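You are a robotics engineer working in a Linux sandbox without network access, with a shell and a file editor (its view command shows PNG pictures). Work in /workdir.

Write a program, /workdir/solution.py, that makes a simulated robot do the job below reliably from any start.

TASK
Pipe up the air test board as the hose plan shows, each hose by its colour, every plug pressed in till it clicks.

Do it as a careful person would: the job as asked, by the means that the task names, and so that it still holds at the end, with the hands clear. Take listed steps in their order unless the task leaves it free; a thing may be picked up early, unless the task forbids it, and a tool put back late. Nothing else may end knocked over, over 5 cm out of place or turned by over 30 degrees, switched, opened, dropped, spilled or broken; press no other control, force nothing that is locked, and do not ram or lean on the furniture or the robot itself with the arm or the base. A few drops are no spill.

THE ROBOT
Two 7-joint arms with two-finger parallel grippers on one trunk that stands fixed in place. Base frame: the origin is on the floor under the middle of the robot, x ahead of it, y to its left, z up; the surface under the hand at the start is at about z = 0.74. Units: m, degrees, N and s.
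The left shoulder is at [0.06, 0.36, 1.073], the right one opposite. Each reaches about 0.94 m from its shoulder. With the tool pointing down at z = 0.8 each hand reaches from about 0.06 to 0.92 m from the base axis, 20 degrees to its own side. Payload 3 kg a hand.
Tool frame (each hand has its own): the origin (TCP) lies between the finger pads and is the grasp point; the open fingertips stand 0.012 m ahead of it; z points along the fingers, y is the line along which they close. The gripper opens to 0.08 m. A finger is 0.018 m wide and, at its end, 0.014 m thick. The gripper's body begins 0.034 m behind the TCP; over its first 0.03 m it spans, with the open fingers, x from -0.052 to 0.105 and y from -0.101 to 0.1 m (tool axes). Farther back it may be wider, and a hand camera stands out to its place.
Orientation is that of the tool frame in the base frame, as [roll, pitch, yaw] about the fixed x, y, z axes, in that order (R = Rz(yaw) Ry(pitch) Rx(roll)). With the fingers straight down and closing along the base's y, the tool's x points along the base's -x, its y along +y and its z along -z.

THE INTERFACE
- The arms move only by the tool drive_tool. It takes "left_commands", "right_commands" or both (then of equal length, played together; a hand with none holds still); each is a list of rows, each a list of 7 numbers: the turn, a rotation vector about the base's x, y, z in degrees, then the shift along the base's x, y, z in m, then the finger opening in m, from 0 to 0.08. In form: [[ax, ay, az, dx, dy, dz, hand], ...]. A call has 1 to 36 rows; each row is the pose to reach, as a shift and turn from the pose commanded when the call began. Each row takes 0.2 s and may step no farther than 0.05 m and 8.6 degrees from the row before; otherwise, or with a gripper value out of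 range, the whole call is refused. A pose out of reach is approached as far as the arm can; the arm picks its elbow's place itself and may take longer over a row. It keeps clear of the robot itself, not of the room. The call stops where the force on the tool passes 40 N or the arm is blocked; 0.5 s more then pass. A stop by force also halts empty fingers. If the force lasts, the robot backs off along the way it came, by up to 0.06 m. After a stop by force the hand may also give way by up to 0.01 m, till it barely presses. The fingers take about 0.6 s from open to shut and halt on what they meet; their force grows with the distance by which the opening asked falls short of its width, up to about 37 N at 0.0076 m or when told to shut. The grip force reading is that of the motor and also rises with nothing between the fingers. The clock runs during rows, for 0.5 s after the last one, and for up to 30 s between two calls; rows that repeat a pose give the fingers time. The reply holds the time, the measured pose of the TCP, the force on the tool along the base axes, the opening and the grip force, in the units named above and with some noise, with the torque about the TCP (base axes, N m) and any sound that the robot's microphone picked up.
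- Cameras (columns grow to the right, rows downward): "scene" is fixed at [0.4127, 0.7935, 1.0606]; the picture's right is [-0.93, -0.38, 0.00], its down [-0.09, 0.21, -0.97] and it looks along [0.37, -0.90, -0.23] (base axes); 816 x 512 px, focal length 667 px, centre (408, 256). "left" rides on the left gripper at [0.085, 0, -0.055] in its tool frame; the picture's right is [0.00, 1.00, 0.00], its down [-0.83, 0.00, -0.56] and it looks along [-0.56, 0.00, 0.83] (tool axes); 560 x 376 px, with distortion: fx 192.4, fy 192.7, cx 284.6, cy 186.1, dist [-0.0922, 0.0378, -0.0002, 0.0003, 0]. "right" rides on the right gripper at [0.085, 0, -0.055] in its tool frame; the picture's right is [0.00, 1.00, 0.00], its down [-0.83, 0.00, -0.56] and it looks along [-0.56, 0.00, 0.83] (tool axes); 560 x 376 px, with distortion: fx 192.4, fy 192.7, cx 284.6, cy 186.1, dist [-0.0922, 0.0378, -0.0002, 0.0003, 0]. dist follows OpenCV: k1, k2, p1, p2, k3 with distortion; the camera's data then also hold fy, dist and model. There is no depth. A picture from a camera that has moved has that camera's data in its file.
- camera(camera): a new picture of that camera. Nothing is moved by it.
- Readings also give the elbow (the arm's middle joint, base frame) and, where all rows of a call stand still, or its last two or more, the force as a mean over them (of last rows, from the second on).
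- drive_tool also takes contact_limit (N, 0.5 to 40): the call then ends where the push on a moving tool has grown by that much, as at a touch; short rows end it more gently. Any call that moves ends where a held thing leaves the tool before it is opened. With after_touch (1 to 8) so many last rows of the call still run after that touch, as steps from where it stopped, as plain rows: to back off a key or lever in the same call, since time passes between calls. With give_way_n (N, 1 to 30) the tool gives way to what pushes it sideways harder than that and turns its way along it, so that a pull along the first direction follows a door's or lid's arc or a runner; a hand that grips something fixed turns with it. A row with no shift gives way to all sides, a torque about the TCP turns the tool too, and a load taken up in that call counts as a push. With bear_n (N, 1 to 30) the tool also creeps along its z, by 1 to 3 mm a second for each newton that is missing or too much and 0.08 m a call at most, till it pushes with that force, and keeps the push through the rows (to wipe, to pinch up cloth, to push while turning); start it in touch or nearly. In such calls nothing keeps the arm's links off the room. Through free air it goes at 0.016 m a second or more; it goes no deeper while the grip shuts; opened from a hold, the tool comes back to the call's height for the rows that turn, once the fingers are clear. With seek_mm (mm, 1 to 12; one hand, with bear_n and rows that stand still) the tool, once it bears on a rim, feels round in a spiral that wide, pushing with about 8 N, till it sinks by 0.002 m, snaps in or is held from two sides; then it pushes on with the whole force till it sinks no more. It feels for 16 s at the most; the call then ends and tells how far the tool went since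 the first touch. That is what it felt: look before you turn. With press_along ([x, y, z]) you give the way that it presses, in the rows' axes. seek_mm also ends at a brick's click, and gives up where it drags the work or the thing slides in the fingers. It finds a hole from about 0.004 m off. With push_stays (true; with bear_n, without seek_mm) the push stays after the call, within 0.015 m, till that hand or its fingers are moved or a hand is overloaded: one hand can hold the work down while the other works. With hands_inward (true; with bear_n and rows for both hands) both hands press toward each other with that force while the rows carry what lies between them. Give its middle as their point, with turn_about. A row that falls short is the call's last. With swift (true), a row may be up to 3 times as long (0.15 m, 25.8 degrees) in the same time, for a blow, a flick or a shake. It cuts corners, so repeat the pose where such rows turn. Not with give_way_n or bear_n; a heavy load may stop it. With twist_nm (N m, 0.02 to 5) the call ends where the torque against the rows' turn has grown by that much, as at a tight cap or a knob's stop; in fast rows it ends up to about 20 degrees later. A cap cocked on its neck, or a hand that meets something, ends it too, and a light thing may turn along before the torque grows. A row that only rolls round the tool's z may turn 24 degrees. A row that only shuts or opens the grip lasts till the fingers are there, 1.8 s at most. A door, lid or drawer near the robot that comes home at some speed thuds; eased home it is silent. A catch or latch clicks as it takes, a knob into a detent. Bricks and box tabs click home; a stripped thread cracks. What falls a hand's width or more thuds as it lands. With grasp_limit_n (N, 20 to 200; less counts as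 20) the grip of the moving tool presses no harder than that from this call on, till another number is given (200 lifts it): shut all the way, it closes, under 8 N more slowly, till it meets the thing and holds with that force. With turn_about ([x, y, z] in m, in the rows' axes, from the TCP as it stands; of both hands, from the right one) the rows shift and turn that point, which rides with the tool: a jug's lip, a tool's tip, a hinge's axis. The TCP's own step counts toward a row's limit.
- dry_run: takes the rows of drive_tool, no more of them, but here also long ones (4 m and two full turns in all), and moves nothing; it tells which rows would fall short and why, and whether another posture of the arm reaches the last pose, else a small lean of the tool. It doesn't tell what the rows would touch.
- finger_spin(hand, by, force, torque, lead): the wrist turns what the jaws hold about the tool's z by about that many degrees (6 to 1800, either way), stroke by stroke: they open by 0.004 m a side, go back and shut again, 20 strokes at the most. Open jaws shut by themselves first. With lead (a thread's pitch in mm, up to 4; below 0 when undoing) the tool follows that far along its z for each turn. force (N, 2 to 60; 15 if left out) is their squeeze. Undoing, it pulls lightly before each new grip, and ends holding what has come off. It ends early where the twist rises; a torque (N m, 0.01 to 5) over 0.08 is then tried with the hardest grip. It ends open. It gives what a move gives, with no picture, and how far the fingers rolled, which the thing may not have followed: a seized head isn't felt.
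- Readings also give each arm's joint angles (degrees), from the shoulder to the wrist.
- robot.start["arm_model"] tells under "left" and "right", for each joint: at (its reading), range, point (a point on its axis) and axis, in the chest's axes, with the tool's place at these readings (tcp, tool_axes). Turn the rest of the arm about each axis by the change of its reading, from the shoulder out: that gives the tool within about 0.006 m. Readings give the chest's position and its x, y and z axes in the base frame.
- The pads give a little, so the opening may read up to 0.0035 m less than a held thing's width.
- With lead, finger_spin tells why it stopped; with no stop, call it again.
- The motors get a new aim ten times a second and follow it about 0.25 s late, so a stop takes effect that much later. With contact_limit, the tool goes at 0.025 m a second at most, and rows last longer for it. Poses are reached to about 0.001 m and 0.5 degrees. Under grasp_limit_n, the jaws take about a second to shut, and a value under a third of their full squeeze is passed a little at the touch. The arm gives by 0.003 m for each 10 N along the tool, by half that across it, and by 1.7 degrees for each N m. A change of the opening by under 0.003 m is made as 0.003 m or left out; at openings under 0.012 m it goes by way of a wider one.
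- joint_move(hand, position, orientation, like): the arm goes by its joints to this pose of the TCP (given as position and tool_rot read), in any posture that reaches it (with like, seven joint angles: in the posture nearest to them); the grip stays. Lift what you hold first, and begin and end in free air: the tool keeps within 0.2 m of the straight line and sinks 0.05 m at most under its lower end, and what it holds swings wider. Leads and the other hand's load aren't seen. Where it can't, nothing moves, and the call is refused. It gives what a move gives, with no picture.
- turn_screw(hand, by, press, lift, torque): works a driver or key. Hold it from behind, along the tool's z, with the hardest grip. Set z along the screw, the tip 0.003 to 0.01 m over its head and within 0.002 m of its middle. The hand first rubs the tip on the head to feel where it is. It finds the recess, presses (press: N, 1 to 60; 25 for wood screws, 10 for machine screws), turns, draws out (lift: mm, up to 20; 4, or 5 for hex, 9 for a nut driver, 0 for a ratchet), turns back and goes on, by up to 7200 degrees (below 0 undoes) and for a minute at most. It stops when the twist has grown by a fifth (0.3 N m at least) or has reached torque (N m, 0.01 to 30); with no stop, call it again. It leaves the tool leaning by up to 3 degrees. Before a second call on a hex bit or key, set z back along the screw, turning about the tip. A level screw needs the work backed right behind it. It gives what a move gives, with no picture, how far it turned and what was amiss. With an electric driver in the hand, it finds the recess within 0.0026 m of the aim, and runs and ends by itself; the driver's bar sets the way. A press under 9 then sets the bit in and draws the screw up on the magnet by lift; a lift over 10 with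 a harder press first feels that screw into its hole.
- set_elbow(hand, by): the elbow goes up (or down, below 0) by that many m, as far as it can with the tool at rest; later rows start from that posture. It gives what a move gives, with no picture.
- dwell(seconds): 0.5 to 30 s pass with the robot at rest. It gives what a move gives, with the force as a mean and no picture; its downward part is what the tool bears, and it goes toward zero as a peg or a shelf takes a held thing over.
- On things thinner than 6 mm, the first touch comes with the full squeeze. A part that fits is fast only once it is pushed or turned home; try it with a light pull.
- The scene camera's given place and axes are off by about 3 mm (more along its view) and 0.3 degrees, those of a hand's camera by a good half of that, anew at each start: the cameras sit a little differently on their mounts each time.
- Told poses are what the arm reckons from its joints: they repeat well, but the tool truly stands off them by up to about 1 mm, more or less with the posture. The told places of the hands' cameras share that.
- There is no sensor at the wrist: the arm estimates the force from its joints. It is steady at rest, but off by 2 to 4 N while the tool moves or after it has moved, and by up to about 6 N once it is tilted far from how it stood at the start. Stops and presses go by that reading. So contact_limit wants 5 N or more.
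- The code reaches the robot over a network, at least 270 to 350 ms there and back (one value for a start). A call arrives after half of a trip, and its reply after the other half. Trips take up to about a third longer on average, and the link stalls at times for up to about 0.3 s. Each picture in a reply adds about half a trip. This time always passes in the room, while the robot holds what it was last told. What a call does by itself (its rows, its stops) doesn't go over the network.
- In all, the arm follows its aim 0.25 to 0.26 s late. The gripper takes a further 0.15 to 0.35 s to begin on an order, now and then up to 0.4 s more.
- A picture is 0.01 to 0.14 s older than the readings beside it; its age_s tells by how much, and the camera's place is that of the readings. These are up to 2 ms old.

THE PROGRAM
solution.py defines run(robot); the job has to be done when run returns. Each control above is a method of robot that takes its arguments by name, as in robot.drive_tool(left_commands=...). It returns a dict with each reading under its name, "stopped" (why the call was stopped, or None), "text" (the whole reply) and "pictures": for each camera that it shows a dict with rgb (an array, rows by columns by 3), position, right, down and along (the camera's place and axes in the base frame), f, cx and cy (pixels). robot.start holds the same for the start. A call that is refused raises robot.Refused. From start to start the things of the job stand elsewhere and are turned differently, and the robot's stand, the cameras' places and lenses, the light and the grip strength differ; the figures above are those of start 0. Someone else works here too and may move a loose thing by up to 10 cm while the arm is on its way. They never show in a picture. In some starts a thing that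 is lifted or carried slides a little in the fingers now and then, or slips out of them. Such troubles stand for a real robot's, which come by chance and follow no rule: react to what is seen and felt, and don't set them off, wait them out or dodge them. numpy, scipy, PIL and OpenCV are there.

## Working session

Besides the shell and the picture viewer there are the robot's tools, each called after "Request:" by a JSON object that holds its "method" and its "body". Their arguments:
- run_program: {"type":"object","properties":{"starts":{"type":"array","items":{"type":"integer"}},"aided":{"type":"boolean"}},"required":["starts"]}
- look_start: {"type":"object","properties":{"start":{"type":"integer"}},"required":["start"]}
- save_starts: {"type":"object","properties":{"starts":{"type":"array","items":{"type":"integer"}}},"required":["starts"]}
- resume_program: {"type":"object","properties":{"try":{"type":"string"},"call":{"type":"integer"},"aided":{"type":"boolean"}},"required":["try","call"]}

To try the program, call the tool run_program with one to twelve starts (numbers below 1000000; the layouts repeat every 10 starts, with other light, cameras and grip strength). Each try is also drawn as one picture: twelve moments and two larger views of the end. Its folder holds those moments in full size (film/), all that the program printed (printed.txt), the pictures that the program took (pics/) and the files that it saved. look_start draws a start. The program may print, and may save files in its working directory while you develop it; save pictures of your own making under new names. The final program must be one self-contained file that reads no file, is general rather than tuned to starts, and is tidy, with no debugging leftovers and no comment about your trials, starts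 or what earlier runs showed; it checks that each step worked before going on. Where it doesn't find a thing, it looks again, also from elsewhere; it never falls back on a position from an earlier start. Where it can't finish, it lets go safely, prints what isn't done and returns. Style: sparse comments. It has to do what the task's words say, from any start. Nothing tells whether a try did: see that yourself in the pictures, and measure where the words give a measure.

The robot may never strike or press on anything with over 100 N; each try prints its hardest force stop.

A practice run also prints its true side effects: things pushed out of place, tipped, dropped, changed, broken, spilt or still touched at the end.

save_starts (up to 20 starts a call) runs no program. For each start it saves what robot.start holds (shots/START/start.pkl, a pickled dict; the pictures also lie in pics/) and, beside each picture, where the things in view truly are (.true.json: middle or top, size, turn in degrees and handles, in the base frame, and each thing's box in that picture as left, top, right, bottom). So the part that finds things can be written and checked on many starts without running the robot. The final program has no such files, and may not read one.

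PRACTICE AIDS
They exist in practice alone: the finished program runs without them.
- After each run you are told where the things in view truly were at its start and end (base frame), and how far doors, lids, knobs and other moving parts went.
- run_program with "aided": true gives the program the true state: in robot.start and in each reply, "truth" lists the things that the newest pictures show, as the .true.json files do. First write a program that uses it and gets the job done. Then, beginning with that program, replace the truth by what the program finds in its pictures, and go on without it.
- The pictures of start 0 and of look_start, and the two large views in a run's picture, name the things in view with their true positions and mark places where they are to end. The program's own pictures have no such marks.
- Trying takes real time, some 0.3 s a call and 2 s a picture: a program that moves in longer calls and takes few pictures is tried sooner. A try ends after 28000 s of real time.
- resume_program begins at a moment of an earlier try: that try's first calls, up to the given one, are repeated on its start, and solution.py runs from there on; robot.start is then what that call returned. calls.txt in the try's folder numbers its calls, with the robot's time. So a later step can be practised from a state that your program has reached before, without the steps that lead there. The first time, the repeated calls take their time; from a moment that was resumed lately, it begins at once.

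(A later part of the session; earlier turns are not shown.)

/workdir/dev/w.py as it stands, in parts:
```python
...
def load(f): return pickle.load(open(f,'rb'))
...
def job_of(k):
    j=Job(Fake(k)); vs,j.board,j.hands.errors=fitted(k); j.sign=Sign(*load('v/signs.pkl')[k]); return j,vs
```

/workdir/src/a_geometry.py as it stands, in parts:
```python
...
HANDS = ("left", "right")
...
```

```bash
cd /workdir; cat src/b_vision.py
```

```text
class View:
    """A picture with its camera; `blinds` are the places, axes and openings of the hands in it."""

    def __init__(self, picture, hand=None, blinds=()):
        self.hand, self.blinds = hand, blinds
        rgb = picture["rgb"].astype(np.float32)
        cast = np.median(rgb[::4, ::4] / (rgb[::4, ::4].mean(2, keepdims=True) + 1), (0, 1))
        self.rgb = rgb / np.clip(cast / cast.mean(), 0.85, 1.15)
        self.grey, self.value = self.rgb.mean(2), self.rgb.max(2)
        self.focal = np.array([picture["f"], picture.get("fy", picture["f"])])
        self.centre = np.array([picture["cx"], picture["cy"]])
        self.dist = np.array(picture.get("dist", np.zeros(5)), float)
        u, _, v = np.linalg.svd(np.array([picture[k] for k in ("right", "down", "along")], float))
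        self.at, self.axes = self.told = np.array(picture["position"], float), u @ v
        self.tints = {}

    def correct(self, error, sway=np.zeros(6)):
        at, axes = self.told
        self.at = at + axes.T @ error[:3] + sway[:3]
        self.axes = turned(error[3:]) @ axes @ turned(sway[3:])
        return self

    def project(self, points):
        c = (points - self.at) @ self.axes.T
        depth = np.maximum(c[..., 2], 0.01)
        x, y = c[..., 0] / depth, c[..., 1] / depth
        k1, k2, p1, p2, k3 = self.dist
        r2 = np.minimum(x * x + y * y, 4.0)
        k = 1 + r2 * (k1 + r2 * (k2 + r2 * k3))
        u = x * k + 2 * p1 * x * y + p2 * (r2 + 2 * x * x)
        v = y * k + 2 * p2 * x * y + p1 * (r2 + 2 * y * y)
        return np.where(c[..., 2:] > 0.01, np.stack([u, v], -1) * self.focal + self.centre, -99.0)

    def sample(self, image, points):
        return pixels(image, self.project(points))

    def sees(self, points):
        """Whether points lie in the picture and clear of the hands."""
        uv = self.project(points)
        seen = np.all((uv > 3) & (uv < np.array(self.grey.shape[::-1]) - 4), -1)
        for at, axes, opening in self.blinds:
            eye, ends = (self.at - at) @ axes, (points - at) @ axes
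            for box in hand_boxes(opening)[:5] * MM:
                cuts = (box.reshape(3, 2) + [-0.0013, 0.0013] - eye[:, None]) / (ends - eye + 1e-9)[..., None]
                seen &= cuts.min(-1).max(-1).clip(0) > cuts.max(-1).min(-1).clip(None, 1)
        return seen

    def tint(self, colour):
        """How much of that colour each pixel holds: 0 for all greys."""
        if colour not in self.tints:
            r, g, b = np.moveaxis(self.rgb, 2, 0)
            if colour == "blue":
                tint = np.minimum(b - r, np.minimum(2.8 * (g - r), 2.6 * (b - g)))
            elif colour == "yellow":
                tint = np.minimum(r, g) - b
            else:
                tint = r - np.maximum(g, b) - 2 * np.maximum(g - b - 0.1 * r, 0)
            self.tints[colour] = tint
        return self.tints[colour]

    def purity(self, colour):
        """About 1 on a hose or plug of that colour, whatever the light."""
        return self.tint(colour) / (0.62 * self.value + 8)


def pixels(image, uv):
    flat = uv.reshape(-1, uv.shape[-2], 2).astype(np.float32)
    return cv2.remap(image, flat, None, cv2.INTER_LINEAR).reshape(uv.shape[:-1])


def hand_boxes(opening):
    """The hand as boxes in mm along the tool's axes: fingers, body, cable box, wrist."""
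    g = opening / 2 / MM
    return np.array([
        (-9, 9, g, g + 14.5, -9, 12), (-9, 9, -g - 14.5, -g, -9, 12),
        (-10, 10, g + 4, g + 26, -34, -14), (-10, 10, -g - 26, -g - 4, -34, -14),
        (-22, 22, -101, 100, -60, -34), (-31, 31, -101, 100, -100, -60),
        (-52, -22, -18, 18, -90, -44), (-45, 45, -45, 45, -260, -100),
    ])


def spot_board(views):
    """Rough place of the board, from the pattern of its dark port mouths."""
    xs, ys = np.arange(0.42, 1.04, MM), np.arange(-0.5, 0.5, MM)
    plane = grid(Z * (TABLE + PORT_HEIGHT), X, Y, xs, ys)
    rim = [(round(5 * np.cos(a)), round(5 * np.sin(a))) for a in np.arange(12) * np.pi / 6]
    dark = np.zeros(plane.shape[:2], np.float32)
    for view in views:
        level = cv2.GaussianBlur(np.log(view.sample(view.value, plane) + 20), (0, 0), 1.0)
        hole = np.min([np.roll(level, step, (0, 1)) for step in rim], 0) - level
        dark = np.maximum(dark, cv2.dilate(hole.clip(0, 0.3), np.ones((5, 5))))
    best = (-1, None)
    for yaw in range(-25, 26):
        steps = np.round(np.array(list(PORTS.values())) @ turned(Z * np.radians(yaw))[:2, :2].T).astype(int)
        total = sum(dark[110 + u:400 + u, 240 + v:760 + v] for u, v in steps)
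        total = cv2.GaussianBlur(total, (0, 0), 1.5)
        i, j = np.unravel_index(total.argmax(), total.shape)
        if total[i, j] > best[0]:
            best = total[i, j], Board(xs[110 + i], ys[240 + j], TABLE + PORT_HEIGHT, yaw)
    return best[1]


def find_mouth(view, at, reach):
    """The pixel of the open port mouth near `at`, or None."""
    sight = view.at - at
    if not view.sees(at) or sight[2] < 0.33 * np.linalg.norm(sight) or np.linalg.norm(sight) > 0.33:
        return None
    step, half = 0.25 * MM, 22
    radius = np.hypot(*np.mgrid[-half:half + 1, -half:half + 1]) * step
    pattern = np.clip((radius - 0.0031) / 0.0008 + 0.5, 0, 1).astype(np.float32)
    n = round(reach / step)
    span = np.arange(-n - half, n + half + 1) * step
    patch = view.sample(view.grey, grid(at, X, Y, span, span))
    match = cv2.matchTemplate(patch, pattern, cv2.TM_CCOEFF_NORMED, mask=np.float32(radius < 0.0056))
    match = np.nan_to_num(match, posinf=0, neginf=0)
    i, j = np.unravel_index(match.argmax(), match.shape)
    if match[i, j] < 0.82 or min(i, j) == 0 or max(i, j) == 2 * n:
        return None
    di, dj = [(a - c) / (2 * (a + c - 2 * b) - 1e-9) for a, b, c in (match[i - 1:i + 2, j], match[i, j - 1:j + 2])]
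    return view.project(at + np.array([i + di - n, j + dj - n, 0]) * step)


def find_mouths(view, board, names, reach):
    found = {name: find_mouth(view, board.port(name), reach) for name in names}
    return {name: uv for name, uv in found.items() if uv is not None}


def adjust(views, board, errors, reach):
    """Fit the board's place and the two cameras' mounting errors to the port mouths seen."""
    seen = [find_mouths(view.correct(errors[view.hand]), board, PORTS, reach) for view in views]
    spread = np.r_[0.05, 0.05, 0.002, 0.1, ([0.0015] * 3 + [0.003] * 3) * 2, ([0.0004] * 3 + [0.001] * 3) * len(views)]
    first = np.r_[board.origin, np.radians(board.yaw), np.zeros(len(spread) - 4)]
    first[2] = TABLE + PORT_HEIGHT

    def unpack(x):
        x = first + x * spread
        return Board(*x[:3], np.degrees(x[3])), dict(zip(HANDS, x[4:16].reshape(2, 6))), x[16:].reshape(-1, 6)

    def misfit(x):
        guess, mounts, sways = unpack(x)
        rows = [x]
        for view, mouths, sway in zip(views, seen, sways):
            if mouths:
                view.correct(mounts[view.hand], sway)
                off = view.project(np.array([guess.port(n) for n in mouths])) - list(mouths.values())
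                rows.append(np.arcsinh(off.ravel() / 0.15))
        return np.concatenate(rows)

    fit = least_squares(misfit, np.zeros(len(spread)), max_nfev=25)
    good = np.sum(np.abs(fit.fun[len(spread):]).reshape(-1, 2).max(1) < 2)
    board, errors, _ = unpack(fit.x)
    for view in views:
        view.correct(errors[view.hand])
    return board, errors, good


def anchor(view, board, names, near):
    """Shift the camera so that the port mouths round a place fall where the picture has them."""
    rows, wants = [np.eye(3) / 0.0008], [np.zeros(3)]
    for name, uv in find_mouths(view, board, names, 0.003).items():
        at = board.port(name)
        weight = 1 / (0.2 + 3 * np.linalg.norm(at - near))
        rows.append((view.project(at - np.eye(3) * 1e-5) - view.project(at)).T / 1e-5 * weight)
        wants.append((uv - view.project(at)) * weight)
    view.at = view.at + np.linalg.lstsq(np.vstack(rows), np.concatenate(wants), rcond=None)[0]
    return view


def spot_sign(views, board):
    """Place of the hose plan, from the pattern of its white port circles."""
    spots = []
    for view in views:
        level = np.log(view.rgb.min(2) + 10)
        spots.append((cv2.GaussianBlur(level, (0, 0), 1.6) - cv2.GaussianBlur(level, (0, 0), 3.5)).clip(-0.1, 0.1))

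    def search(at, yaw, reach, step, turns):
        span = np.arange(-reach, reach + step / 2, step)
        feet = grid(at, X, Y, span[np.abs(span) < 0.15], span)
        for turn in turns:
            sign = Sign(0, 0, yaw + turn)
            total = sum(view.sample(spot, feet + sign.port(n)) for view, spot in zip(views, spots) for n in PORTS)
            yield total.max(), Sign(*feet[np.unravel_index(total.argmax(), total.shape)][:2], sign.yaw)

    rough = sorted(search(board.at(290, 0) * [1, 1, 0], 0, 0.3, 0.004, range(-36, 37, 2)), key=lambda f: -f[0])
    fine = (found for _, sign in rough[:4]
            for found in search(sign.origin * [1, 1, 0], sign.yaw, 0.006, MM, np.arange(-2, 2.1, 0.5)))
    return max(fine, key=lambda f: f[0])[1]


def read_plan(views, sign):
    """The drawn lines as (colour, first port, second port), in the order of work."""
    lines = []
    for ends in itertools.combinations(PORTS, 2):
        a, b = sign.port(ends[0]), sign.port(ends[1])
        way, length = unit(b - a), np.linalg.norm(b - a)
        strip = grid(a, way, np.cross(way, sign.axes[:, 2]), np.arange(0.01, length - 0.01, 0.002), np.arange(-2, 3) * MM)
        for colour in COLOURS:
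            drawn = np.max([view.sample(view.purity(colour), strip).max(1) for view in views], 0)
            lines.append((np.mean(drawn > 0.2), colour, *sorted(ends, key=PORTS.get, reverse=True)))
    plan = []
    for share, colour, first, second in sorted(lines, reverse=True):
        if share > 0.6 and not any(first in link or second in link for link in plan):
            plan.append((colour, first, second))
    return sorted(plan, key=lambda link: (COLOURS.index(link[0]), link[1]))


def outline(view, at, axis):
    """Points round the barrel's silhouette, with their outward normals in the picture."""
    across = unit(np.cross(axis, view.at - at))
    angles = np.linspace(0, 2 * np.pi, 48, endpoint=False)[:, None]
    ring = np.cos(angles) * across + np.sin(angles) * np.cross(across, axis)
    points = np.concatenate([at + along * axis + radius * ring for along, radius in RIMS])
    hull = cv2.convexHull(view.project(points).astype(np.float32), returnPoints=False).ravel()
    points = points[np.r_[hull, hull[0]]]
    edges = np.diff(view.project(points), axis=0)
    lengths = np.linalg.norm(edges, axis=1) + 1e-9
    run = np.r_[0, np.cumsum(lengths)]
    stops = (np.arange(72) + 0.5) / 72 * run[-1]
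    normals = (edges[:, ::-1] * [1, -1] / lengths[:, None])[np.searchsorted(run, stops) - 1]
    points = np.stack([np.interp(stops, run, column) for column in points.T], 1)
    sides = np.abs((points - at) @ across) > 0.003
    points, normals = points[sides], normals[sides]
    front = unit(np.cross(across, axis) + np.linspace(-0.3, 0.3, 5)[:, None] * across)
    for way, rims in BANDS:
        normal = way * unit(view.project(at + MM * axis) - view.project(at))
        edge = max((at + along * axis + radius * front for along, radius in rims), key=lambda e: view.project(e[2]) @ normal)
        points, normals = np.r_[points, edge], np.r_[normals, [normal] * len(edge)]
    seen = view.sees(points)
    return points[seen], normals[seen]


def find_edges(view, colour, uv, normals, reach):
    """How far along each normal the colour ends, and how sharply."""
    steps = np.arange(-reach - 1, reach + 1.01, 0.25)
    profile = pixels(view.tint(colour), uv[:, None] + steps[:, None] * normals[:, None]).clip(0)
    drop, steps = profile[:, :-8] - profile[:, 8:], steps[4:-4]
    peak = (drop * np.exp(-0.3 * (steps / reach) ** 2)).argmax(1)
    top = drop[np.arange(len(uv)), peak]
    near = np.abs(steps - steps[peak][:, None]) < 1.3
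    share = near * (drop - 0.6 * top[:, None]).clip(0) + 1e-9
    return (share * steps).sum(1) / share.sum(1), top / (np.percentile(profile.max(1), 70) + 10)


def fit_plug(views, colour, plug, firm_at, firm_axis, reach=0.004):
    """Fit the barrel's outline to the pictures; the `firm` matrices weigh moves from the guess."""
    at, axis, score = plug.at, plug.axis, 0.0
    for share in (1, 1, 0.6, 0.4, 0.25, 0.15, 0.1, 0.1):
        # Unknowns: shift, turn, and how many pixels the blur eats off the outline.
        prior = np.zeros((8, 7))
        prior[:3, :3], prior[3:6, 3:6] = firm_at, firm_axis @ np.cross(np.eye(3), axis).T
        prior[6, 3:6], prior[7, 6] = 100 * axis, 20
        rows, wants = [prior], [firm_at @ (plug.at - at), firm_axis @ (plug.axis - axis), [0, 20 * 0.24]]
        scores = []
        for view in views:
            points, normals = outline(view, at, axis)
            if len(points) < 8:
                continue
            uv = view.project(points)
            span = max(2.0, share * reach * view.focal[0] / np.linalg.norm(view.at - at))
            off, sharp = find_edges(view, colour, uv, normals, span)
            slope = np.stack([((view.project(points + e * 1e-5) - uv) * normals).sum(1) / 1e-5 for e in np.eye(3)], 1)
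            weight = np.clip((sharp - 0.15) / 0.25, 0, 1) / np.hypot(1, (off + 0.24) / (0.25 * span)) / 0.4
            rows.append(np.c_[slope, np.cross(points - at, slope), -np.ones(len(off))] * weight[:, None])
            wants.append(off * weight)
            core = at + np.linspace(-0.013, 0.006, 9)[:, None] * axis
            shown = view.sees(core)
            filled = np.mean(view.sample(view.purity(colour), core)[shown] > 0.45) if shown.any() else 1
            scores.append(filled * np.mean((sharp > 0.2) & (np.abs(off + 0.24) < 0.7)))
        step = np.linalg.lstsq(np.vstack(rows), np.concatenate(wants), rcond=None)[0]
        at, axis, score = at + step[:3], turned(step[3:6]) @ axis, np.mean(scores or [0])
    return Plug(at, axis, score)


def centred(view, colour, plug, side):
    """The plug shifted along `side` to the middle of its barrel in the picture."""
    span = np.linspace(-0.012, 0.012, 97)
    cover = view.sample(view.purity(colour), grid(plug.at, plug.axis, side, np.arange(-14, 8) * MM, span)).clip(0.3, 0.6) - 0.3
    return plug._replace(at=plug.at + np.median(cover @ span / (cover.sum(1) + 1e-6)).clip(-0.002, 0.002) * side)


def firmness(axes, spreads):
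    return np.array(axes) / np.array(spreads)[:, None]


def barrels(view, colour, plane, least=5.0):
    """Barrel-like blobs on a plane of 1 mm cells: (place, way of the tip, half width in mm)."""
    mask = np.float32(view.sample(view.purity(colour), plane) > 0.5)
    depth = cv2.distanceTransform(np.uint8(mask), cv2.DIST_L2, 5)
    bulk = cv2.GaussianBlur(depth, (0, 0), 2.5)
    peaks = np.argwhere((bulk == cv2.dilate(bulk, np.ones((9, 9)))) & (depth >= least) & (depth < 13))
    along, aside = np.mgrid[-36:28, -13:14].reshape(2, -1).astype(float)
    wide = np.abs(aside)
    zones = (((along > -14) & (along < 14) & (wide < 6), 1.0), ((np.abs(along) < 12) & (wide > 9), -0.5),
             ((along > 18) & (wide < 6), -0.5), ((along < -25) & (wide < 4), 0.6))
    pattern = sum(zone * weight / zone.sum() for zone, weight in zones)
    angles = np.radians(np.arange(0, 360, 6))[:, None]
    rows, columns = along * np.cos(angles) - aside * np.sin(angles), along * np.sin(angles) + aside * np.cos(angles)
    found = []
    for i, j in peaks:
        scale = np.clip(depth[i, j] / 7.3, 0.75, 1.35)
        k = (pixels(mask, np.stack([j + columns * scale, i + rows * scale], -1)) @ pattern).argmax()
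        way = np.cos(angles[k]) * (plane[1, 0] - plane[0, 0]) + np.sin(angles[k]) * (plane[0, 1] - plane[0, 0])
        found.append((plane[i, j] + 4 * way * scale, unit(way), depth[i, j]))
    return found


def distinct(plugs):
    kept = []
    for plug in sorted(plugs, key=lambda p: -p.score):
        if all(np.linalg.norm(plug.at - other.at) > 0.012 for other in kept):
            kept.append(plug)
    return kept


def table_plane(around, reach, height):
    span = np.arange(-reach, reach, MM)
    return grid(np.r_[around[:2], TABLE + height], X, Y, span, span)


def lying_plugs(view, colour, around, reach):
    level = firmness(np.eye(3), (0.02, 0.02, 0.0008)), firmness(np.eye(3), (0.5, 0.5, 0.02))
    guesses = barrels(view, colour, table_plane(around, reach, 0.007))
    fits = [fit_plug([view], colour, Plug(at, way, 0), *level) for at, way, _ in guesses]
    return distinct(plug for plug in fits if plug.score > 0.7)


def hanging_plugs(view, colour, around, reach):
    span, sight = np.arange(-reach, reach, MM), unit((around - view.at) * [1, 1, 0])
    loose = firmness(np.eye(3), (0.03, 0.03, 0.03)), firmness(np.eye(3), (0.15, 0.15, 0.15))
    fits = []
    for at, way, width in barrels(view, colour, grid(around, np.cross(sight, Z), Z, span, span), 4.5):
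        at, ways = view.at + (at - view.at) * 7.3 / width, (-Z, way if way[2] < 0.3 else -way)
        for way, toward in itertools.product(ways, (0, 0.7, -0.7)):
            fit = fit_plug([view], colour, Plug(at, unit(way + toward * sight), 0), *loose)
            fits.append(fit._replace(score=fit.score - 0.1 * (1 + fit.axis[2])))
            if fits[-1].score > 0.9:
                break
    return distinct(plug for plug in fits if plug.score > 0.6 and np.linalg.norm(plug.at - around) < 1.3 * reach)


def uncovered(view, colour, plug):
    """The share of a lying hose that shows, from this plug on, before something covers it."""
    plane = table_plane(plug.at - 0.08 * plug.axis, 0.12, 0.003)
    mask = view.sample(view.purity(colour), plane) > 0.4
    labels = cv2.connectedComponents(np.uint8(mask))[1]
    root = mask & (np.linalg.norm(plane - (plug.at - 0.036 * plug.axis), axis=2) < 0.008)
    return min(1, np.isin(labels, labels[root]).sum() / (6000 * HANG[colour]))
```

```bash
cd /workdir; cat dev/log.py; cat mk.sh; cat dev/sim.py; cat dev/L.sh; cat dev/see4.py; cat dev/resume.py; ls; ls runs* 2>/dev/null | tail -30
```

```text
# ---- dev wrapper ----
import pickle, traceback, os
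LIMIT = 99
TROUBLES = 5
def NEED(a, b): return 1000 * (np.linalg.norm(a[0] - 0.0435 * a[1] - b[0] + 0.0435 * b[1]) + 0.046)
def _dev(job):
    H = job.hands; log = open('log.txt', 'w'); n = [0, 0]; views = []; calls = [globals().get('CALL0', 0)]
    np.set_printoptions(precision=1, suppress=True, linewidth=200)
    def say(*a): print(*a, file=log, flush=True)
    class R:
        def __getattr__(s, k):
            f = getattr(ROBOT, k)
            if not callable(f) or k == 'Refused': return f
            def g(**kw):
                calls[0] += 1; return f(**kw)
            return g
    ROBOT = H.robot; H.robot = R()
    def wrap(o, name, before=None, after=None):
        f = getattr(o, name)
        def g(*a, **k):
            if before: before(*a, **k)
            r = f(*a, **k)
            if after: after(r, *a, **k)
            return r
        setattr(o, name, g)
    def short(h):
        p, A = H.measured(h); p = p * 1000; yaw = yaw_of(np.cross(A[:, 1], Z)); q = (0, 0, 0, yaw, np.degrees(np.arctan2(A[:, 2] @ heading(yaw), -A[2, 2])))
        return f"{h[0]} {p} y{q[3]:.0f} l{q[4]:.0f} F{np.round(H.force(h)).astype(int)} w{H.width(h)*1000:.1f} q{np.round(np.degrees(H.joints(h))).astype(int)[[0,2,3,4,5,6]]}"
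    state = {}
    def pre_send(rows, limits):
        now = {h: (H.pose(h), round(max(H.opening[h], 0.013), 3)) for h in HANDS}; g = r = 999; need = 0
        for row in rows[:36]:
            now.update({h: (p, round(max(o, 0.013), 3)) for h, (p, o) in row.items()})
            g = min(g, hands_gap(*now.values()))
            ends = [(now[h][0][:3] + axes_of(now[h][0]) @ x.at, axes_of(now[h][0]) @ x.axis) for h, x in job.held.items() if x]
            if job.link and ends: ends += [(job.board.port(k) + SEAT * Z, -Z) for k in job.link[1:] if k in job.seated]
            if len(ends) == 2: need = max(need, NEED(*ends))
            if job.sign: r = min([r] + [job.room(p, round(max(o, 0.013), 3)) for p, o in row.values()])
        state.update(g=g, r=r, need=need, used=list(rows[0]))
    def post_take(_, reading):
        t = reading['text']; notes = [l for l in t.split('\n') if l.startswith('heard') or 'reach' in l]
        say(f"  #{calls[0]} t{reading['time_s']:.0f} gap{state.get('g',0):.0f} room{state.get('r',0):.0f} need{state.get('need',0):.0f}", *[short(h) for h in state.get('used', HANDS)], reading['stopped'] or '', *notes)
    wrap(H, 'send', pre_send); wrap(H, 'take', None, post_take)
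    def post_look(v, h):
        d = {k: x for k, x in vars(v).items() if k not in ('grey', 'tints', 'value')}; d['rgb'] = v.rgb.round().clip(0, 255).astype(np.uint8)
        pickle.dump({'view': d, 'held': {h: x and tuple(x) for h, x in job.held.items()}, 'link': job.link, 'seated': job.seated, 'truth': H.reading.get('truth'),
                     'board': job.board and (*job.board.origin, job.board.yaw), 'step': state.get('step')}, open(f'v{calls[0]:04d}.pkl', 'wb'))
        say(f"  #{calls[0]} look {h}")
    wrap(H, 'look', None, post_look)
    def enter(name):
        def f(*a, **k):
            state['step'] = name
            say(f"{name} {[x for x in a if isinstance(x, str)]} after #{calls[0]}")
            if name == 'back_off':
                import sys; say('TROUBLE', sys.exc_info()[1]); n[1] += 1
            if name == 'fetch':
                n[0] += 1
                if len(job.seated) >= 2 * LIMIT: raise SystemExit
            pickle.dump({'aim': H.aim, 'opening': H.opening, 'held': {h: x and tuple(x) for h, x in job.held.items()}, 'errors': H.errors, 'link': job.link, 'seated': job.seated, 'plan': job.plan, 'extra': {k: getattr(job, k) for k in ('unlatched',)},
                         'board': job.board and (*job.board.origin, job.board.yaw), 'sign': job.sign and (*job.sign.origin[:2], job.sign.yaw)}, open(f's{calls[0]:04d}.pkl', 'wb'))
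            if n[1] > TROUBLES: raise SystemExit
        return f
    for name in ('survey', 'fetch', 'catch', 'insert', 'pivot', 'enter', 'press', 'hoist', 'unplug', 'let_go', 'back_off', 'inspect', 'sweep', 'lay_down'):
        if hasattr(job, name): wrap(job, name, enter(name))
    def post_measure(r, h, name, *a):
        p = job.held[h]; at, A = H.measured(h); pickle.dump((at + A @ p.at, A @ p.axis, p.score), open(f'm{calls[0]:04d}.pkl', 'wb')); say(f"  measured {r} at {p.at*1000} angle {grip_angle(p):.1f} side {np.degrees(p.axis[1]):.1f} tip {tip_of(p)*1000} score {p.score:.2f}")
    wrap(job, 'measure', None, post_measure)
    wrap(job, 'play', None, lambda r, *a: say(f'  play {r*1000:.1f}'))
    wrap(job, 'inspect', None, lambda r: say('  open', set(PORTS) - job.seated))
    job.say = say


_init = Job.__init__
def _new(self, robot):
    _init(self, robot); _dev(self)
    if 'HOOK' in globals(): HOOK(self)
Job.__init__ = _new
_run = run
def run(robot):
    try: _run(robot)
    except SystemExit: print('limit')
    except Exception: print(traceback.format_exc()[-700:])
#!/bin/bash
# mk.sh [limit] [extra files]
L=${1:-99}; shift
(cat src/[a-e]_*.py; sed "s/^LIMIT = 99/LIMIT = $L/" dev/log.py; for f in "$@"; do cat $f; done) > solution.py && python3 -m py_compile solution.py
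exec(open('dev/w.py').read())
def NEED(a, b): return 1000 * (np.linalg.norm(a[0] - 0.0435 * a[1] - b[0] + 0.0435 * b[1]) + 0.046)
class Sim:
    def __init__(s,k,verbose=False):
        s.job,_=job_of(k); j=s.job; H=j.hands; s.q={h:H.arms[h].posture for h in HANDS}; s.v=verbose; s.t=0
        for h in HANDS: H.aim[h]=(H.arms[h].home[:3],axes_of(H.arms[h].home))
        H.measured=lambda h:H.aim[h]; H.width=lambda h:max(H.opening[h],0.0125); H.force=lambda h:np.zeros(3); H.send=s.send
        H.look=lambda h:type('V',(),{'at':H.aim[h][0]+0.1})
        def unwind(h): s.q[h]=H.arms[h].posture
        H.unwind=unwind; H.check_path=lambda r:None
        j.measure=lambda *a:True; j.inspect=lambda:0; j.depth=lambda *a:0.01
        def push(h,p,*a): j.move({h:shifted(p,-0.0045*Z)}); return True
        j.push=push
        globals()['hanging_plugs']=lambda v,c,at,r:[Plug(at,-Z,1)]; globals()['fit_plug']=lambda v,c,p,*a:p
        j.plan=[('blue','GATE OUT','1 A'),('blue','PUSHER OUT','2 A'),('blue','SLIDE OUT','3 A'),('yellow','GATE BACK','1 B'),('yellow','PUSHER BACK','2 B'),('yellow','SLIDE BACK','3 B'),('red','AIR','P')]
        be=j.beside; s.spots=[]
        def beside(h,w,at):
            p=be(h,w,at); s.spots.append((j.link[1][:1]+j.link[1][-1:],*np.round(j.board.local(p[:3])-j.board.local(at))[:2].astype(int).tolist(),round(w[3]),round(w[4]))) if j.board.local(at)[0]>100 and (not s.spots or s.spots[-1][0]!=j.link[1][:1]+j.link[1][-1:]) else 0; return p
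        j.beside=beside
        mv=H.move
        if verbose: j.move=lambda *legs,**k:[mv(l,**k) for l in legs if len(set(l)-{'wait'})]
    def send(s,rows,limits):
        j=s.job; H=j.hands; now={h:(H.pose(h),H.opening[h]) for h in HANDS}; g=r=999; need=0; bad=set()
        if limits: s.t+=max(sum(np.linalg.norm(b[h][0][:3]-a[h][0][:3]) for a,b in zip([now]+rows,rows)) for h in rows[0])/0.025-0.2*len(rows)
        for row in rows:
            now.update(row); g=min(g,hands_gap(*now.values()))
            r=min([r]+[j.room(p,round(max(o,0.013),3),j.seated-set(j.link[1:])) for p,o in row.values()])
            ends=[(now[h][0][:3]+axes_of(now[h][0])@x.at,axes_of(now[h][0])@x.axis) for h,x in j.held.items() if x]
            if ends: ends+=[(j.board.port(k)+SEAT*Z,-Z) for k in j.link[1:] if k in j.seated]
            if len(ends)==2: need=max(need,NEED(*ends))
            for h,(p,o) in row.items():
                q=H.arms[h].follow(s.q[h],[p,p])
                if q is None: bad.add(h)
                else: s.q[h]=q
        for h,(p,o) in rows[-1].items(): H.aim[h]=(p[:3],axes_of(p)); H.opening[h]=o
        s.t+=0.2*len(rows)+0.9
        import inspect; fn=[f.function for f in inspect.stack()[2:5] if f.function not in ('<module>',)]
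        lim=180 if j.link[0]=='red' else 275
        if s.v or g<10 or r<1 or need>lim or bad: print('   ',j.link[1],'<'.join(fn),f'gap{g:.0f} room{r:.0f} need{need:.0f}',*bad, *([now[h][0] for h in rows[0]] if s.v else []))
        return []
    def pick(s,h,link):
        j=s.job; j.link=link; p=pose((0.72,SIDE[h]*0.3+j.board.origin[1],0.757),90*SIDE[h],-45)
        s.q[h]=j.arms[h].follow(j.arms[h].posture,steps([j.arms[h].home,shifted(p,0.1*Z),p])); j.hands.aim[h]=(p[:3],axes_of(p)); j.hands.opening[h]=0; j.held[h]=Plug(GRIP,grip_axis(45),1)
if __name__=='__main__':
  for k in map(int,sys.argv[1].split(',')):
    for h in HANDS:
        s=Sim(k); j=s.job; print('layout',k,h); piv=[]
        P=j.pivot; j.pivot=lambda hand:(piv.append(j.link[1]),P(hand))
        for link in j.plan[int(sys.argv[2]) if sys.argv[2:] else 0:]:
            s.pick(h,link)
            try:
                while link in j.todo(): j.step(j.todo())
            except Trouble as t: print('   TROUBLE',link,t); j.seated|=set(link[1:]); j.held.update(left=None,right=None); j.go_home(*HANDS)
        print('  ',round(s.t),piv,s.spots)
#!/bin/bash
awk -v a=$2 -v b=$3 '{ if (match($0,/^  #[0-9]+/)) n=substr($0,4,RLENGTH-3)+0; if (n>=a && n<=b && $0 !~ /look/) print }' runs/$1/log.txt | sed -E 's/ q\[[^]]*\]//g; s/ t[0-9]+ / /' | cut -c1-${4:-130}
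# see4.py cols scale run:call ...  whole views, upright
exec(open('dev/w.py').read())
ims=[]; sc=float(sys.argv[2])
for a in sys.argv[3:]:
    run,n=a.split(':'); run=glob.glob('runs/'+run+'*')[0]; fs=sorted(f for f in glob.glob(run+'/v*.pkl') if int(f[-8:-4])>=int(n))
    if not fs: continue
    D=load(fs[0]); v=as_view(D['view']); im=img(v,sc)[::-1,::-1].copy()
    cv2.putText(im,f"{run[9:]}:{int(fs[0][-8:-4])} {v.hand} {D['step']}",(4,14),0,0.5,(0,255,0),1); ims.append(im)
tile(ims,int(sys.argv[1]))
# resume.py run call  -> prints a hook that restores the job's state
import sys,glob,pickle,base64
run=glob.glob('runs/'+sys.argv[1]+'*')[0]; n=int(sys.argv[2])
S=pickle.load(open(f'{run}/s{n:04d}.pkl','rb')); st=pickle.load(open('shots/0/start.pkl','rb'))
S['start']={k:st[k] for k in ('arm_model','chest position')}
print(f'''
import base64
_S = pickle.loads(base64.b64decode({base64.b64encode(pickle.dumps(S))!r}))
CALL0 = {n}
_arm = Arm.__init__
Arm.__init__ = lambda s, start, h: _arm(s, start if 'arm_model' in start else _S['start'], h)
_hands = Hands.__init__
def _hnew(s, robot):
    if 'left_position' not in robot.start:
        robot.start.update({{k: v for k, v in robot.dwell(seconds=0.5).items() if k != 'pictures'}})
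    _hands(s, robot)
Hands.__init__ = _hnew
def HOOK(job):
    H = job.hands; H.aim, H.opening, H.errors = _S['aim'], _S['opening'], _S['errors']
    for h, x in _S['held'].items(): job.held[h] = x and Plug(*x)
    job.link, job.seated, job.plan = _S['link'], _S['seated'], _S['plan']
    job.board, job.sign = Board(*_S['board']), Sign(*_S['sign'])
    for k, x in _S.get('extra', {{}}).items(): setattr(job, k, x)
    job.survey = lambda: None
''')
__pycache__
dev
mk.sh
pics
runs
shots
solution.py
src
start0
v
011_start3
011_start4
011_start5
011_start6
011_start7
011_start8
011_start9
012_start0
013_start0
014_start0
014_start1
015_start1
016_start1
017_start1
018_start0
019_start0
019_start2
019_start4
020_start10
020_start11
020_start13
020_start15
020_start16
020_start17
020_start18
020_start19
021_start23
021_start26
021_start27
021_start28
```

```bash
cd /workdir; cat dev/w.py; cat dev/sum.py; python3 dev/sum.py 021; grep -n "TROUBLE" runs/021_start2[37]/log.txt
```

```text
import sys,pickle,time,glob,json
exec(''.join(open(f).read() for f in sorted(glob.glob('src/[a-e]_*.py'))))
np.set_printoptions(precision=2,suppress=True,linewidth=170)
def load(f): return pickle.load(open(f,'rb'))
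def as_view(d):
    v=View.__new__(View); vars(v).update(d); v.rgb=np.float32(v.rgb); v.grey=v.rgb.mean(2); v.value=v.rgb.max(2); v.tints={}
    if 'blinds' not in d: v.blinds=[(*d['tool'],d['opening'])]
    return v
def survey(k):
    D=load(f'runs/011_start{k}/look.pkl'); return [as_view(d) for d in D['views']],D
def img(view,sc=1): return cv2.resize(view.rgb.clip(0,255).astype(np.uint8),None,fx=sc,fy=sc,interpolation=cv2.INTER_CUBIC)
def dots(im,view,pts,sc=1,col=(0,255,0),r=1.5):
    for u in (view.project(np.array(pts).reshape(-1,3))+0.5)*sc-0.5: cv2.circle(im,tuple(int(round(x*16)) for x in u),int(r*16),col,-1,cv2.LINE_AA,4)
    return im
def draw(view,plugs,sc=1,im=None):
    im=img(view,sc) if im is None else im
    for p in plugs:
        pts,n=outline(view,p.at,p.axis)
        if len(pts): dots(im,view,pts,sc,r=0.5)
        u=(view.project(tip_of(p))+0.5)*sc-0.5; cv2.circle(im,tuple(int(round(x)) for x in u),2,(255,0,255),-1); cv2.putText(im,'%.2f'%p.score,tuple(int(x) for x in u),0,0.4,(255,255,255))
    return im
def tile(ims,cols,out='v/a.png'):
    H=max(i.shape[0] for i in ims);W=max(i.shape[1] for i in ims); rows=(len(ims)+cols-1)//cols
    o=np.zeros((H*rows,W*cols,3),np.uint8)
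    for k,i in enumerate(ims): o[k//cols*H:k//cols*H+i.shape[0],k%cols*W:k%cols*W+i.shape[1]]=i
    cv2.imwrite(out,o[...,::-1])
def fitted(k):
    vs,D=survey(k); b,E=load('v/boards.pkl')[k]
    return [v.correct(E[v.hand]) for v in vs],Board(*b['origin'],b['yaw']),E

class Fake:
    def __init__(s,k): s.start=load(f'shots/{k}/start.pkl')
def job_of(k):
    j=Job(Fake(k)); vs,j.board,j.hands.errors=fitted(k); j.sign=Sign(*load('v/signs.pkl')[k]); return j,vs
# sum.py run-prefix : one line per run, then troubles
import sys,glob,re
for d in sorted(glob.glob('runs/'+sys.argv[1]+'*')):
    L=open(d+'/log.txt').read().split('\n'); out=[]; cur=None
    for l in L:
        if l.startswith('enter'): cur=[re.findall(r"'([^']*)'",l)[1].replace(' ',''),int(l.split('#')[1]),0,'']; out.append(cur)
        if l.startswith('press'): cur[2]=(int(l.split('#')[1])-cur[1]+1)//2
        if l.startswith('  play'): cur[3]+='t'+l.split()[1]
        if 'heard' in l and cur: cur[3]+=''.join({'snap':'+'}.get(w,f'<{w}>') for w in re.findall(r'\w+',l.split('heard')[1]))
    print(d[5:],' '.join(f"{n}{'' if p==1 else '('+str(p)+')'}{s}" for n,_,p,s in out))
    step=''
    for i,l in enumerate(L):
        if re.match('[a-z]',l) and not l.startswith('back_off'): step=l
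        if l.startswith('TROUBLE'): print('    ',step,'|',L[i-1].split()[-1],l[8:110])
        if l.startswith('  open') or 'measured False' in l: print('    ',step,l[:40])
021_start23 GATEOUT+ 1A(0) 1A+ PUSHEROUT+ 2A+ SLIDEOUT+ 3A+ GATEBACK+ 1B+ PUSHERBACK+ 2B+ SLIDEBACK+<pop>
     press ['left', 'GATE BACK'] after #163 | #167 the hands would meet
     insert ['left', '3 B'] after #249 | #252 the left hand fell short
     insert ['left', '3 B'] after #254 | #255 the left hand fell short
     insert ['left', '3 B'] after #257 | #258 the left hand fell short
     lay_down [] after #260 | #262 the left hand fell short
     hoist ['right'] after #273 | #284 the left hand missed its plug
021_start26 GATEOUT+ 1A+ PUSHEROUT+ 2A+ SLIDEOUT(0) SLIDEOUT(0) SLIDEOUT+ 3A+ GATEBACK+ 1B+ PUSHERBACK+ 2B+ SLIDEBACK(0) SLIDEBACK(0) SLIDEBACK+<pop><thud> 3B+<pop> PUSHERBACK+ 2B+ AIR+ P+
     insert ['right', 'PUSHER BACK'] after #204   measured False at [-1.  0. 12.] angle 
     press ['right', 'SLIDE BACK'] after #265 | #270 stopped in row 4 (right hand): the force on the tool changed by as much as was asked; the commanded po
     inspect [] after #284   open {'P', '2 B', 'AIR'}
     inspect [] after #326   open {'P', 'AIR'}
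     inspect [] after #373   open set()
021_start27 GATEOUT+ 1A+ PUSHEROUT+ 2A+ GATEBACKt0.7 GATEBACK+ 1B+ PUSHERBACK+ 2B+ SLIDEOUT+ 3A+ SLIDEBACKt2.0+<pop><thud> SLIDEBACKt1.3
     press ['left', 'GATE BACK'] after #121 | #135 the plug did not click into GATE BACK
     insert ['left', 'GATE BACK'] after #145   measured False at [-0.   0.  13.7] ang
     press ['left', 'SLIDE BACK'] after #276 | #288 stopped in row 6 (left hand): the force on the tool passed its limit at 40 N (the readings are from af
     unplug ['SLIDE BACK'] after #291 | #297 the left hand missed its plug
     press ['left', 'SLIDE BACK'] after #323 | #337 the plug did not click into SLIDE BACK
     lay_down [] after #341 | #343 the plug did not click into SLIDE BACK
     inspect [] after #347   open {'AIR', 'P', '3 B'}
     hoist ['left'] after #362 | #373 the right hand missed its plug
021_start28 GATEOUT+ 1A+ PUSHEROUT+ 2A+ SLIDEOUT(0) SLIDEOUT+ 3A+ GATEBACK(0) GATEBACK(0) GATEBACK+ 1B+ PUSHERBACK(0) PUSHERBACK+ 2B+ SLIDEBACK(0) SLIDEBACK+ 3B+ AIR+ P+
     enter ['right', 'GATE BACK'] after #166   measured False at [-5.9  0.7 14.4] ang
     insert ['right', 'PUSHER BACK'] after #217   measured False at [-1.  0. 12.] angle 
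     inspect [] after #335   open set()
runs/021_start23/log.txt:214:TROUBLE the hands would meet
runs/021_start23/log.txt:325:TROUBLE the left hand fell short
runs/021_start23/log.txt:331:TROUBLE the left hand fell short
runs/021_start23/log.txt:337:TROUBLE the left hand fell short
runs/021_start23/log.txt:344:TROUBLE the left hand fell short
runs/021_start23/log.txt:371:TROUBLE the left hand missed its plug
runs/021_start27/log.txt:170:TROUBLE the plug did not click into GATE BACK
runs/021_start27/log.txt:367:TROUBLE stopped in row 6 (left hand): the force on the tool passed its limit at 40 N (the readings are from after the stop); the commanded pose is now the measured one
runs/021_start27/log.txt:379:TROUBLE the left hand missed its plug
runs/021_start27/log.txt:431:TROUBLE the plug did not click into SLIDE BACK
runs/021_start27/log.txt:440:TROUBLE the plug did not click into SLIDE BACK
runs/021_start27/log.txt:477:TROUBLE the right hand missed its plug
```

```bash
cd /workdir; python3 - <<'E'
import pickle,numpy as np
st=pickle.load(open('shots/0/start.pkl','rb'))
print(np.round(st['arm_model']['left']['range'],0)); print(np.round(st['arm_model']['left']['axis'],2)); print(st['arm_model']['left']['at'])
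E
grep -n "" runs/021_start23/log.txt | awk -F: '$1>300' | grep -v look | sed -E 's/^[0-9]+://; s/ F\[[^]]*\]//g; s/ w[0-9.]+//g; s/gap[0-9-]+ room[0-9-]+ //; s/ t[0-9]+ / /' | cut -c1-150 | head -5; ls runs/021_start23 | head -5; ls runs/021_start23/film | head -20
```

```text
[[-164.  164.]
 [ -99.   99.]
 [-164.  164.]
 [   6.  174.]
 [-164.  164.]
 [ -33.  179.]
 [-209.  119.]]
[[ 0.    0.   -1.  ]
 [ 0.18  0.98  0.  ]
 [ 0.02 -0.   -1.  ]
 [ 0.27  0.96  0.  ]
 [-0.76  0.21  0.62]
 [ 0.26  0.96  0.  ]
 [-0.   -0.    1.  ]]
[10.63, -1.41, 4.78, 129.56, 0.12, 51.82, 15.38]
  #237 need0 r [663.2 217.1 925.8] y50 l47 q[ 35  11  86  -2  -2 -10] 
  #238 need0 r [663.1 217.2 925.9] y50 l47 q[ 35  11  86  -2  -2 -10] 
insert ['right', 'SLIDE BACK'] after #238
pivot ['right'] after #238
  #239 need279 l [ 774.9  173.  1009.7] y-80 l32 q[ 138 -103   85  -40   58  -50] r [723.3  12.8 938.5] y0 l20 q[ 32  -2  88 -15  38  41] 
calls.txt
film
film.png
log.txt
m0033.pkl
00_0s.png
01_26s.png
02_67s.png
03_103s.png
04_131s.png
05_193s.png
06_241s.png
07_351s.png
08_439s.png
09_554s.png
10_771s.png
11_850s.png
```

```bash
cd /workdir; sed -n '268,332p' runs/021_start23/log.txt | grep -v look | sed -E 's/ F\[[^]]*\]//g; s/ w[0-9.]+//g; s/gap[0-9-]+ room[0-9-]+ need[0-9]+ //; s/ t[0-9]+ / /; s/\.[0-9]//g; s/ +/ /g' | cut -c1-150; python3 - <<'E'
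exec(open('dev/w.py').read())
j,_=job_of(3)
for h in HANDS: print(np.degrees(j.arms[h].posture))
E
tail -3 runs/021_start23/calls.txt | cut -c1-300
```

```text
insert ['left', '2 B'] after #209
 #210 r [ 580. -459 1029] y-0 l0 q[ -5 -6 126 0 55 -11] 
 #211 l [ 654 -107 854] y-5 l45 q[ 82 -46 99 27 3 33] 
 #212 r [ 733 -249 918] y80 l32 q[ -11 17 101 33 45 -100] 
 measured True at [-0 1 12] angle 42 side -0 tip [15 1 30] score 01
enter ['left', '2 B'] after #214
 #215 l [ 655 -109 823] y-5 l43 q[ 79 -43 97 27 3 33] 
press ['left', '2 B'] after #215
 #216 l [ 654 -109. 816] y-5 l44 q[ 79 -43 96 28 1 34] heard: snap
 #217 l [ 655 -108 816. ] y-5 l43 q[ 79 -43 96 27 3 34] 
 #218 l [571. -56 951] y-5 l43 q[102 -60 124 25 4 30] 
 #219 l [ 579 461 1029] y0 l0 q[ 105 -117 126 2 55 -12] r [ 579 -459 1030] y-0 l0 q[ -5 -6 126 0 55 -10] 
 #220 l [ 579 460 1029] y0 l0 q[ 141 -152 126 0 55 -11] r [ 579 -459 1030. ] y0 l0 q[ -5 -6 126 0 55 -11] 
fetch [] after #220
 #221 l [724 349 948] y90 l-34 q[ 135 -134 98 7 56 80] r [ 723 -471 947] y-90 l-34 q[-12 -7 86 38 74 56] 
 #224 r [ 579 -460 1029] y0 l0 q[ -6 -5 126 0 55 -11] 
 #225 l [854. 201 816] y103 l-45 q[ 160 -136 62 4 45 92] 
 #227 l [854. 201 756] y103 l-45 q[ 162 -137 55 3 44 90] 
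 #228 l [854. 201 756] y103 l-45 q[ 162 -137 55 3 44 90] 
catch ['right'] after #228
hoist ['left'] after #228
 #229 l [ 654 278 1190] y-70 l16 q[109 -81 99 -33 77 -39] 
 #230 l [ 654 278 1190] y-70 l45 q[100 -75 113 -31 55 -42] 
 #231 r [666 108 977] y50 l47 q[ 13 26 105 -5 -4 -16] 
 #233 r [631 180 925] y50 l47 q[ 32 13 100 -2 -8 -11] 
 #235 r [631 180 925] y50 l47 q[ 32 13 100 -2 -8 -11] 
 #237 r [663 217 925] y50 l47 q[ 35 11 86 -2 -2 -10] 
 #238 r [663 217 925] y50 l47 q[ 35 11 86 -2 -2 -10] 
insert ['right', 'SLIDE BACK'] after #238
pivot ['right'] after #238
 #239 l [ 774 173. 1009] y-80 l32 q[ 138 -103 85 -40 58 -50] r [723 12 938] y0 l20 q[ 32 -2 88 -15 38 41] 
 #240 l [774 141 918] y-80 l32 q[ 143 -109 86 -45 50 -50] r [723 12 846. ] y0 l10 q[29 2 80 -9 43 36] 
 #241 r [707. 12 858. ] y0 l10 q[ 30 1 85 -10 41 37] 
 #242 l [831 49 918] y-70 l40 q[ 159 -111 68 -45 41 -42] r [804. -81 859] y40 l15 q[ 9 14 74 -9 39 -17] 
 measured True at [-5 0 14] angle 14 side -0 tip [ 0. 0 37. ] score 07
enter ['right', 'SLIDE BACK'] after #244
 #245 r [805 -82 829] y40 l15 q[ 10 14 73 -9 38 -17] 
press ['right', 'SLIDE BACK'] after #245
 #246 r [804 -82 824. ] y40 l16 q[ 10 14 74 -9 36 -17] 
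 #247 r [804 -82 820. ] y40 l16 q[ 10 14 74 -9 35 -17] heard: snap
 #248 r [804 -81 820. ] y40 l15 q[ 10 13 72 -10 38 -17] 
 #249 r [ 737 -137 963] y40 l15 q[ 2 18 99 -5 39 -20] 
insert ['left', '3 B'] after #249
 #250 r [ 580 -459 1030] y0 l-0 q[-16 5 125 0 55 -11] 
 #251 r [ 579 -460 1030] y0 l-0 q[-16 5 126 0 55 -11] 
 #252 l [722 -82 938. ] y-30 l30 q[ 164 -90 83 -108 67 41] left hand out of reach, approached as far as the arm can: row 9 (row 9: joint 1 at its end 
back_off [] after #252
TROUBLE the left hand fell short
 #253 r [ 580. -459 1030. ] y0 l-0 q[-16 5 126 0 55 -11] 
 #254 l [722. -82 938] y-30 l30 q[ 164 -90 83 -107 66 41] r [ 579 -460 1030. ] y0 l-0 q[-16 5 126 0 55 -11] 
insert ['left', '3 B'] after #254
 #255 l [723 -81 938] y-30 l30 q[ 164 -91 83 -107 66 41] left hand out of reach, approached as far as the arm can: row 3 (row 3: joint 1 at its end (1
back_off [] after #255
TROUBLE the left hand fell short
 #256 r [ 579 -460 1030. ] y0 l-0 q[-16 5 126 0 55 -11] 
[ -4.96  -0.54  -5.92 125.54  -0.07  55.   -10.83]
[ -2.09  -0.54  -8.78 125.53  -0.1   55.   -10.82]
282 846.3 s drive_tool
283 848.4 s drive_tool
284 850.2 s drive_tool
```

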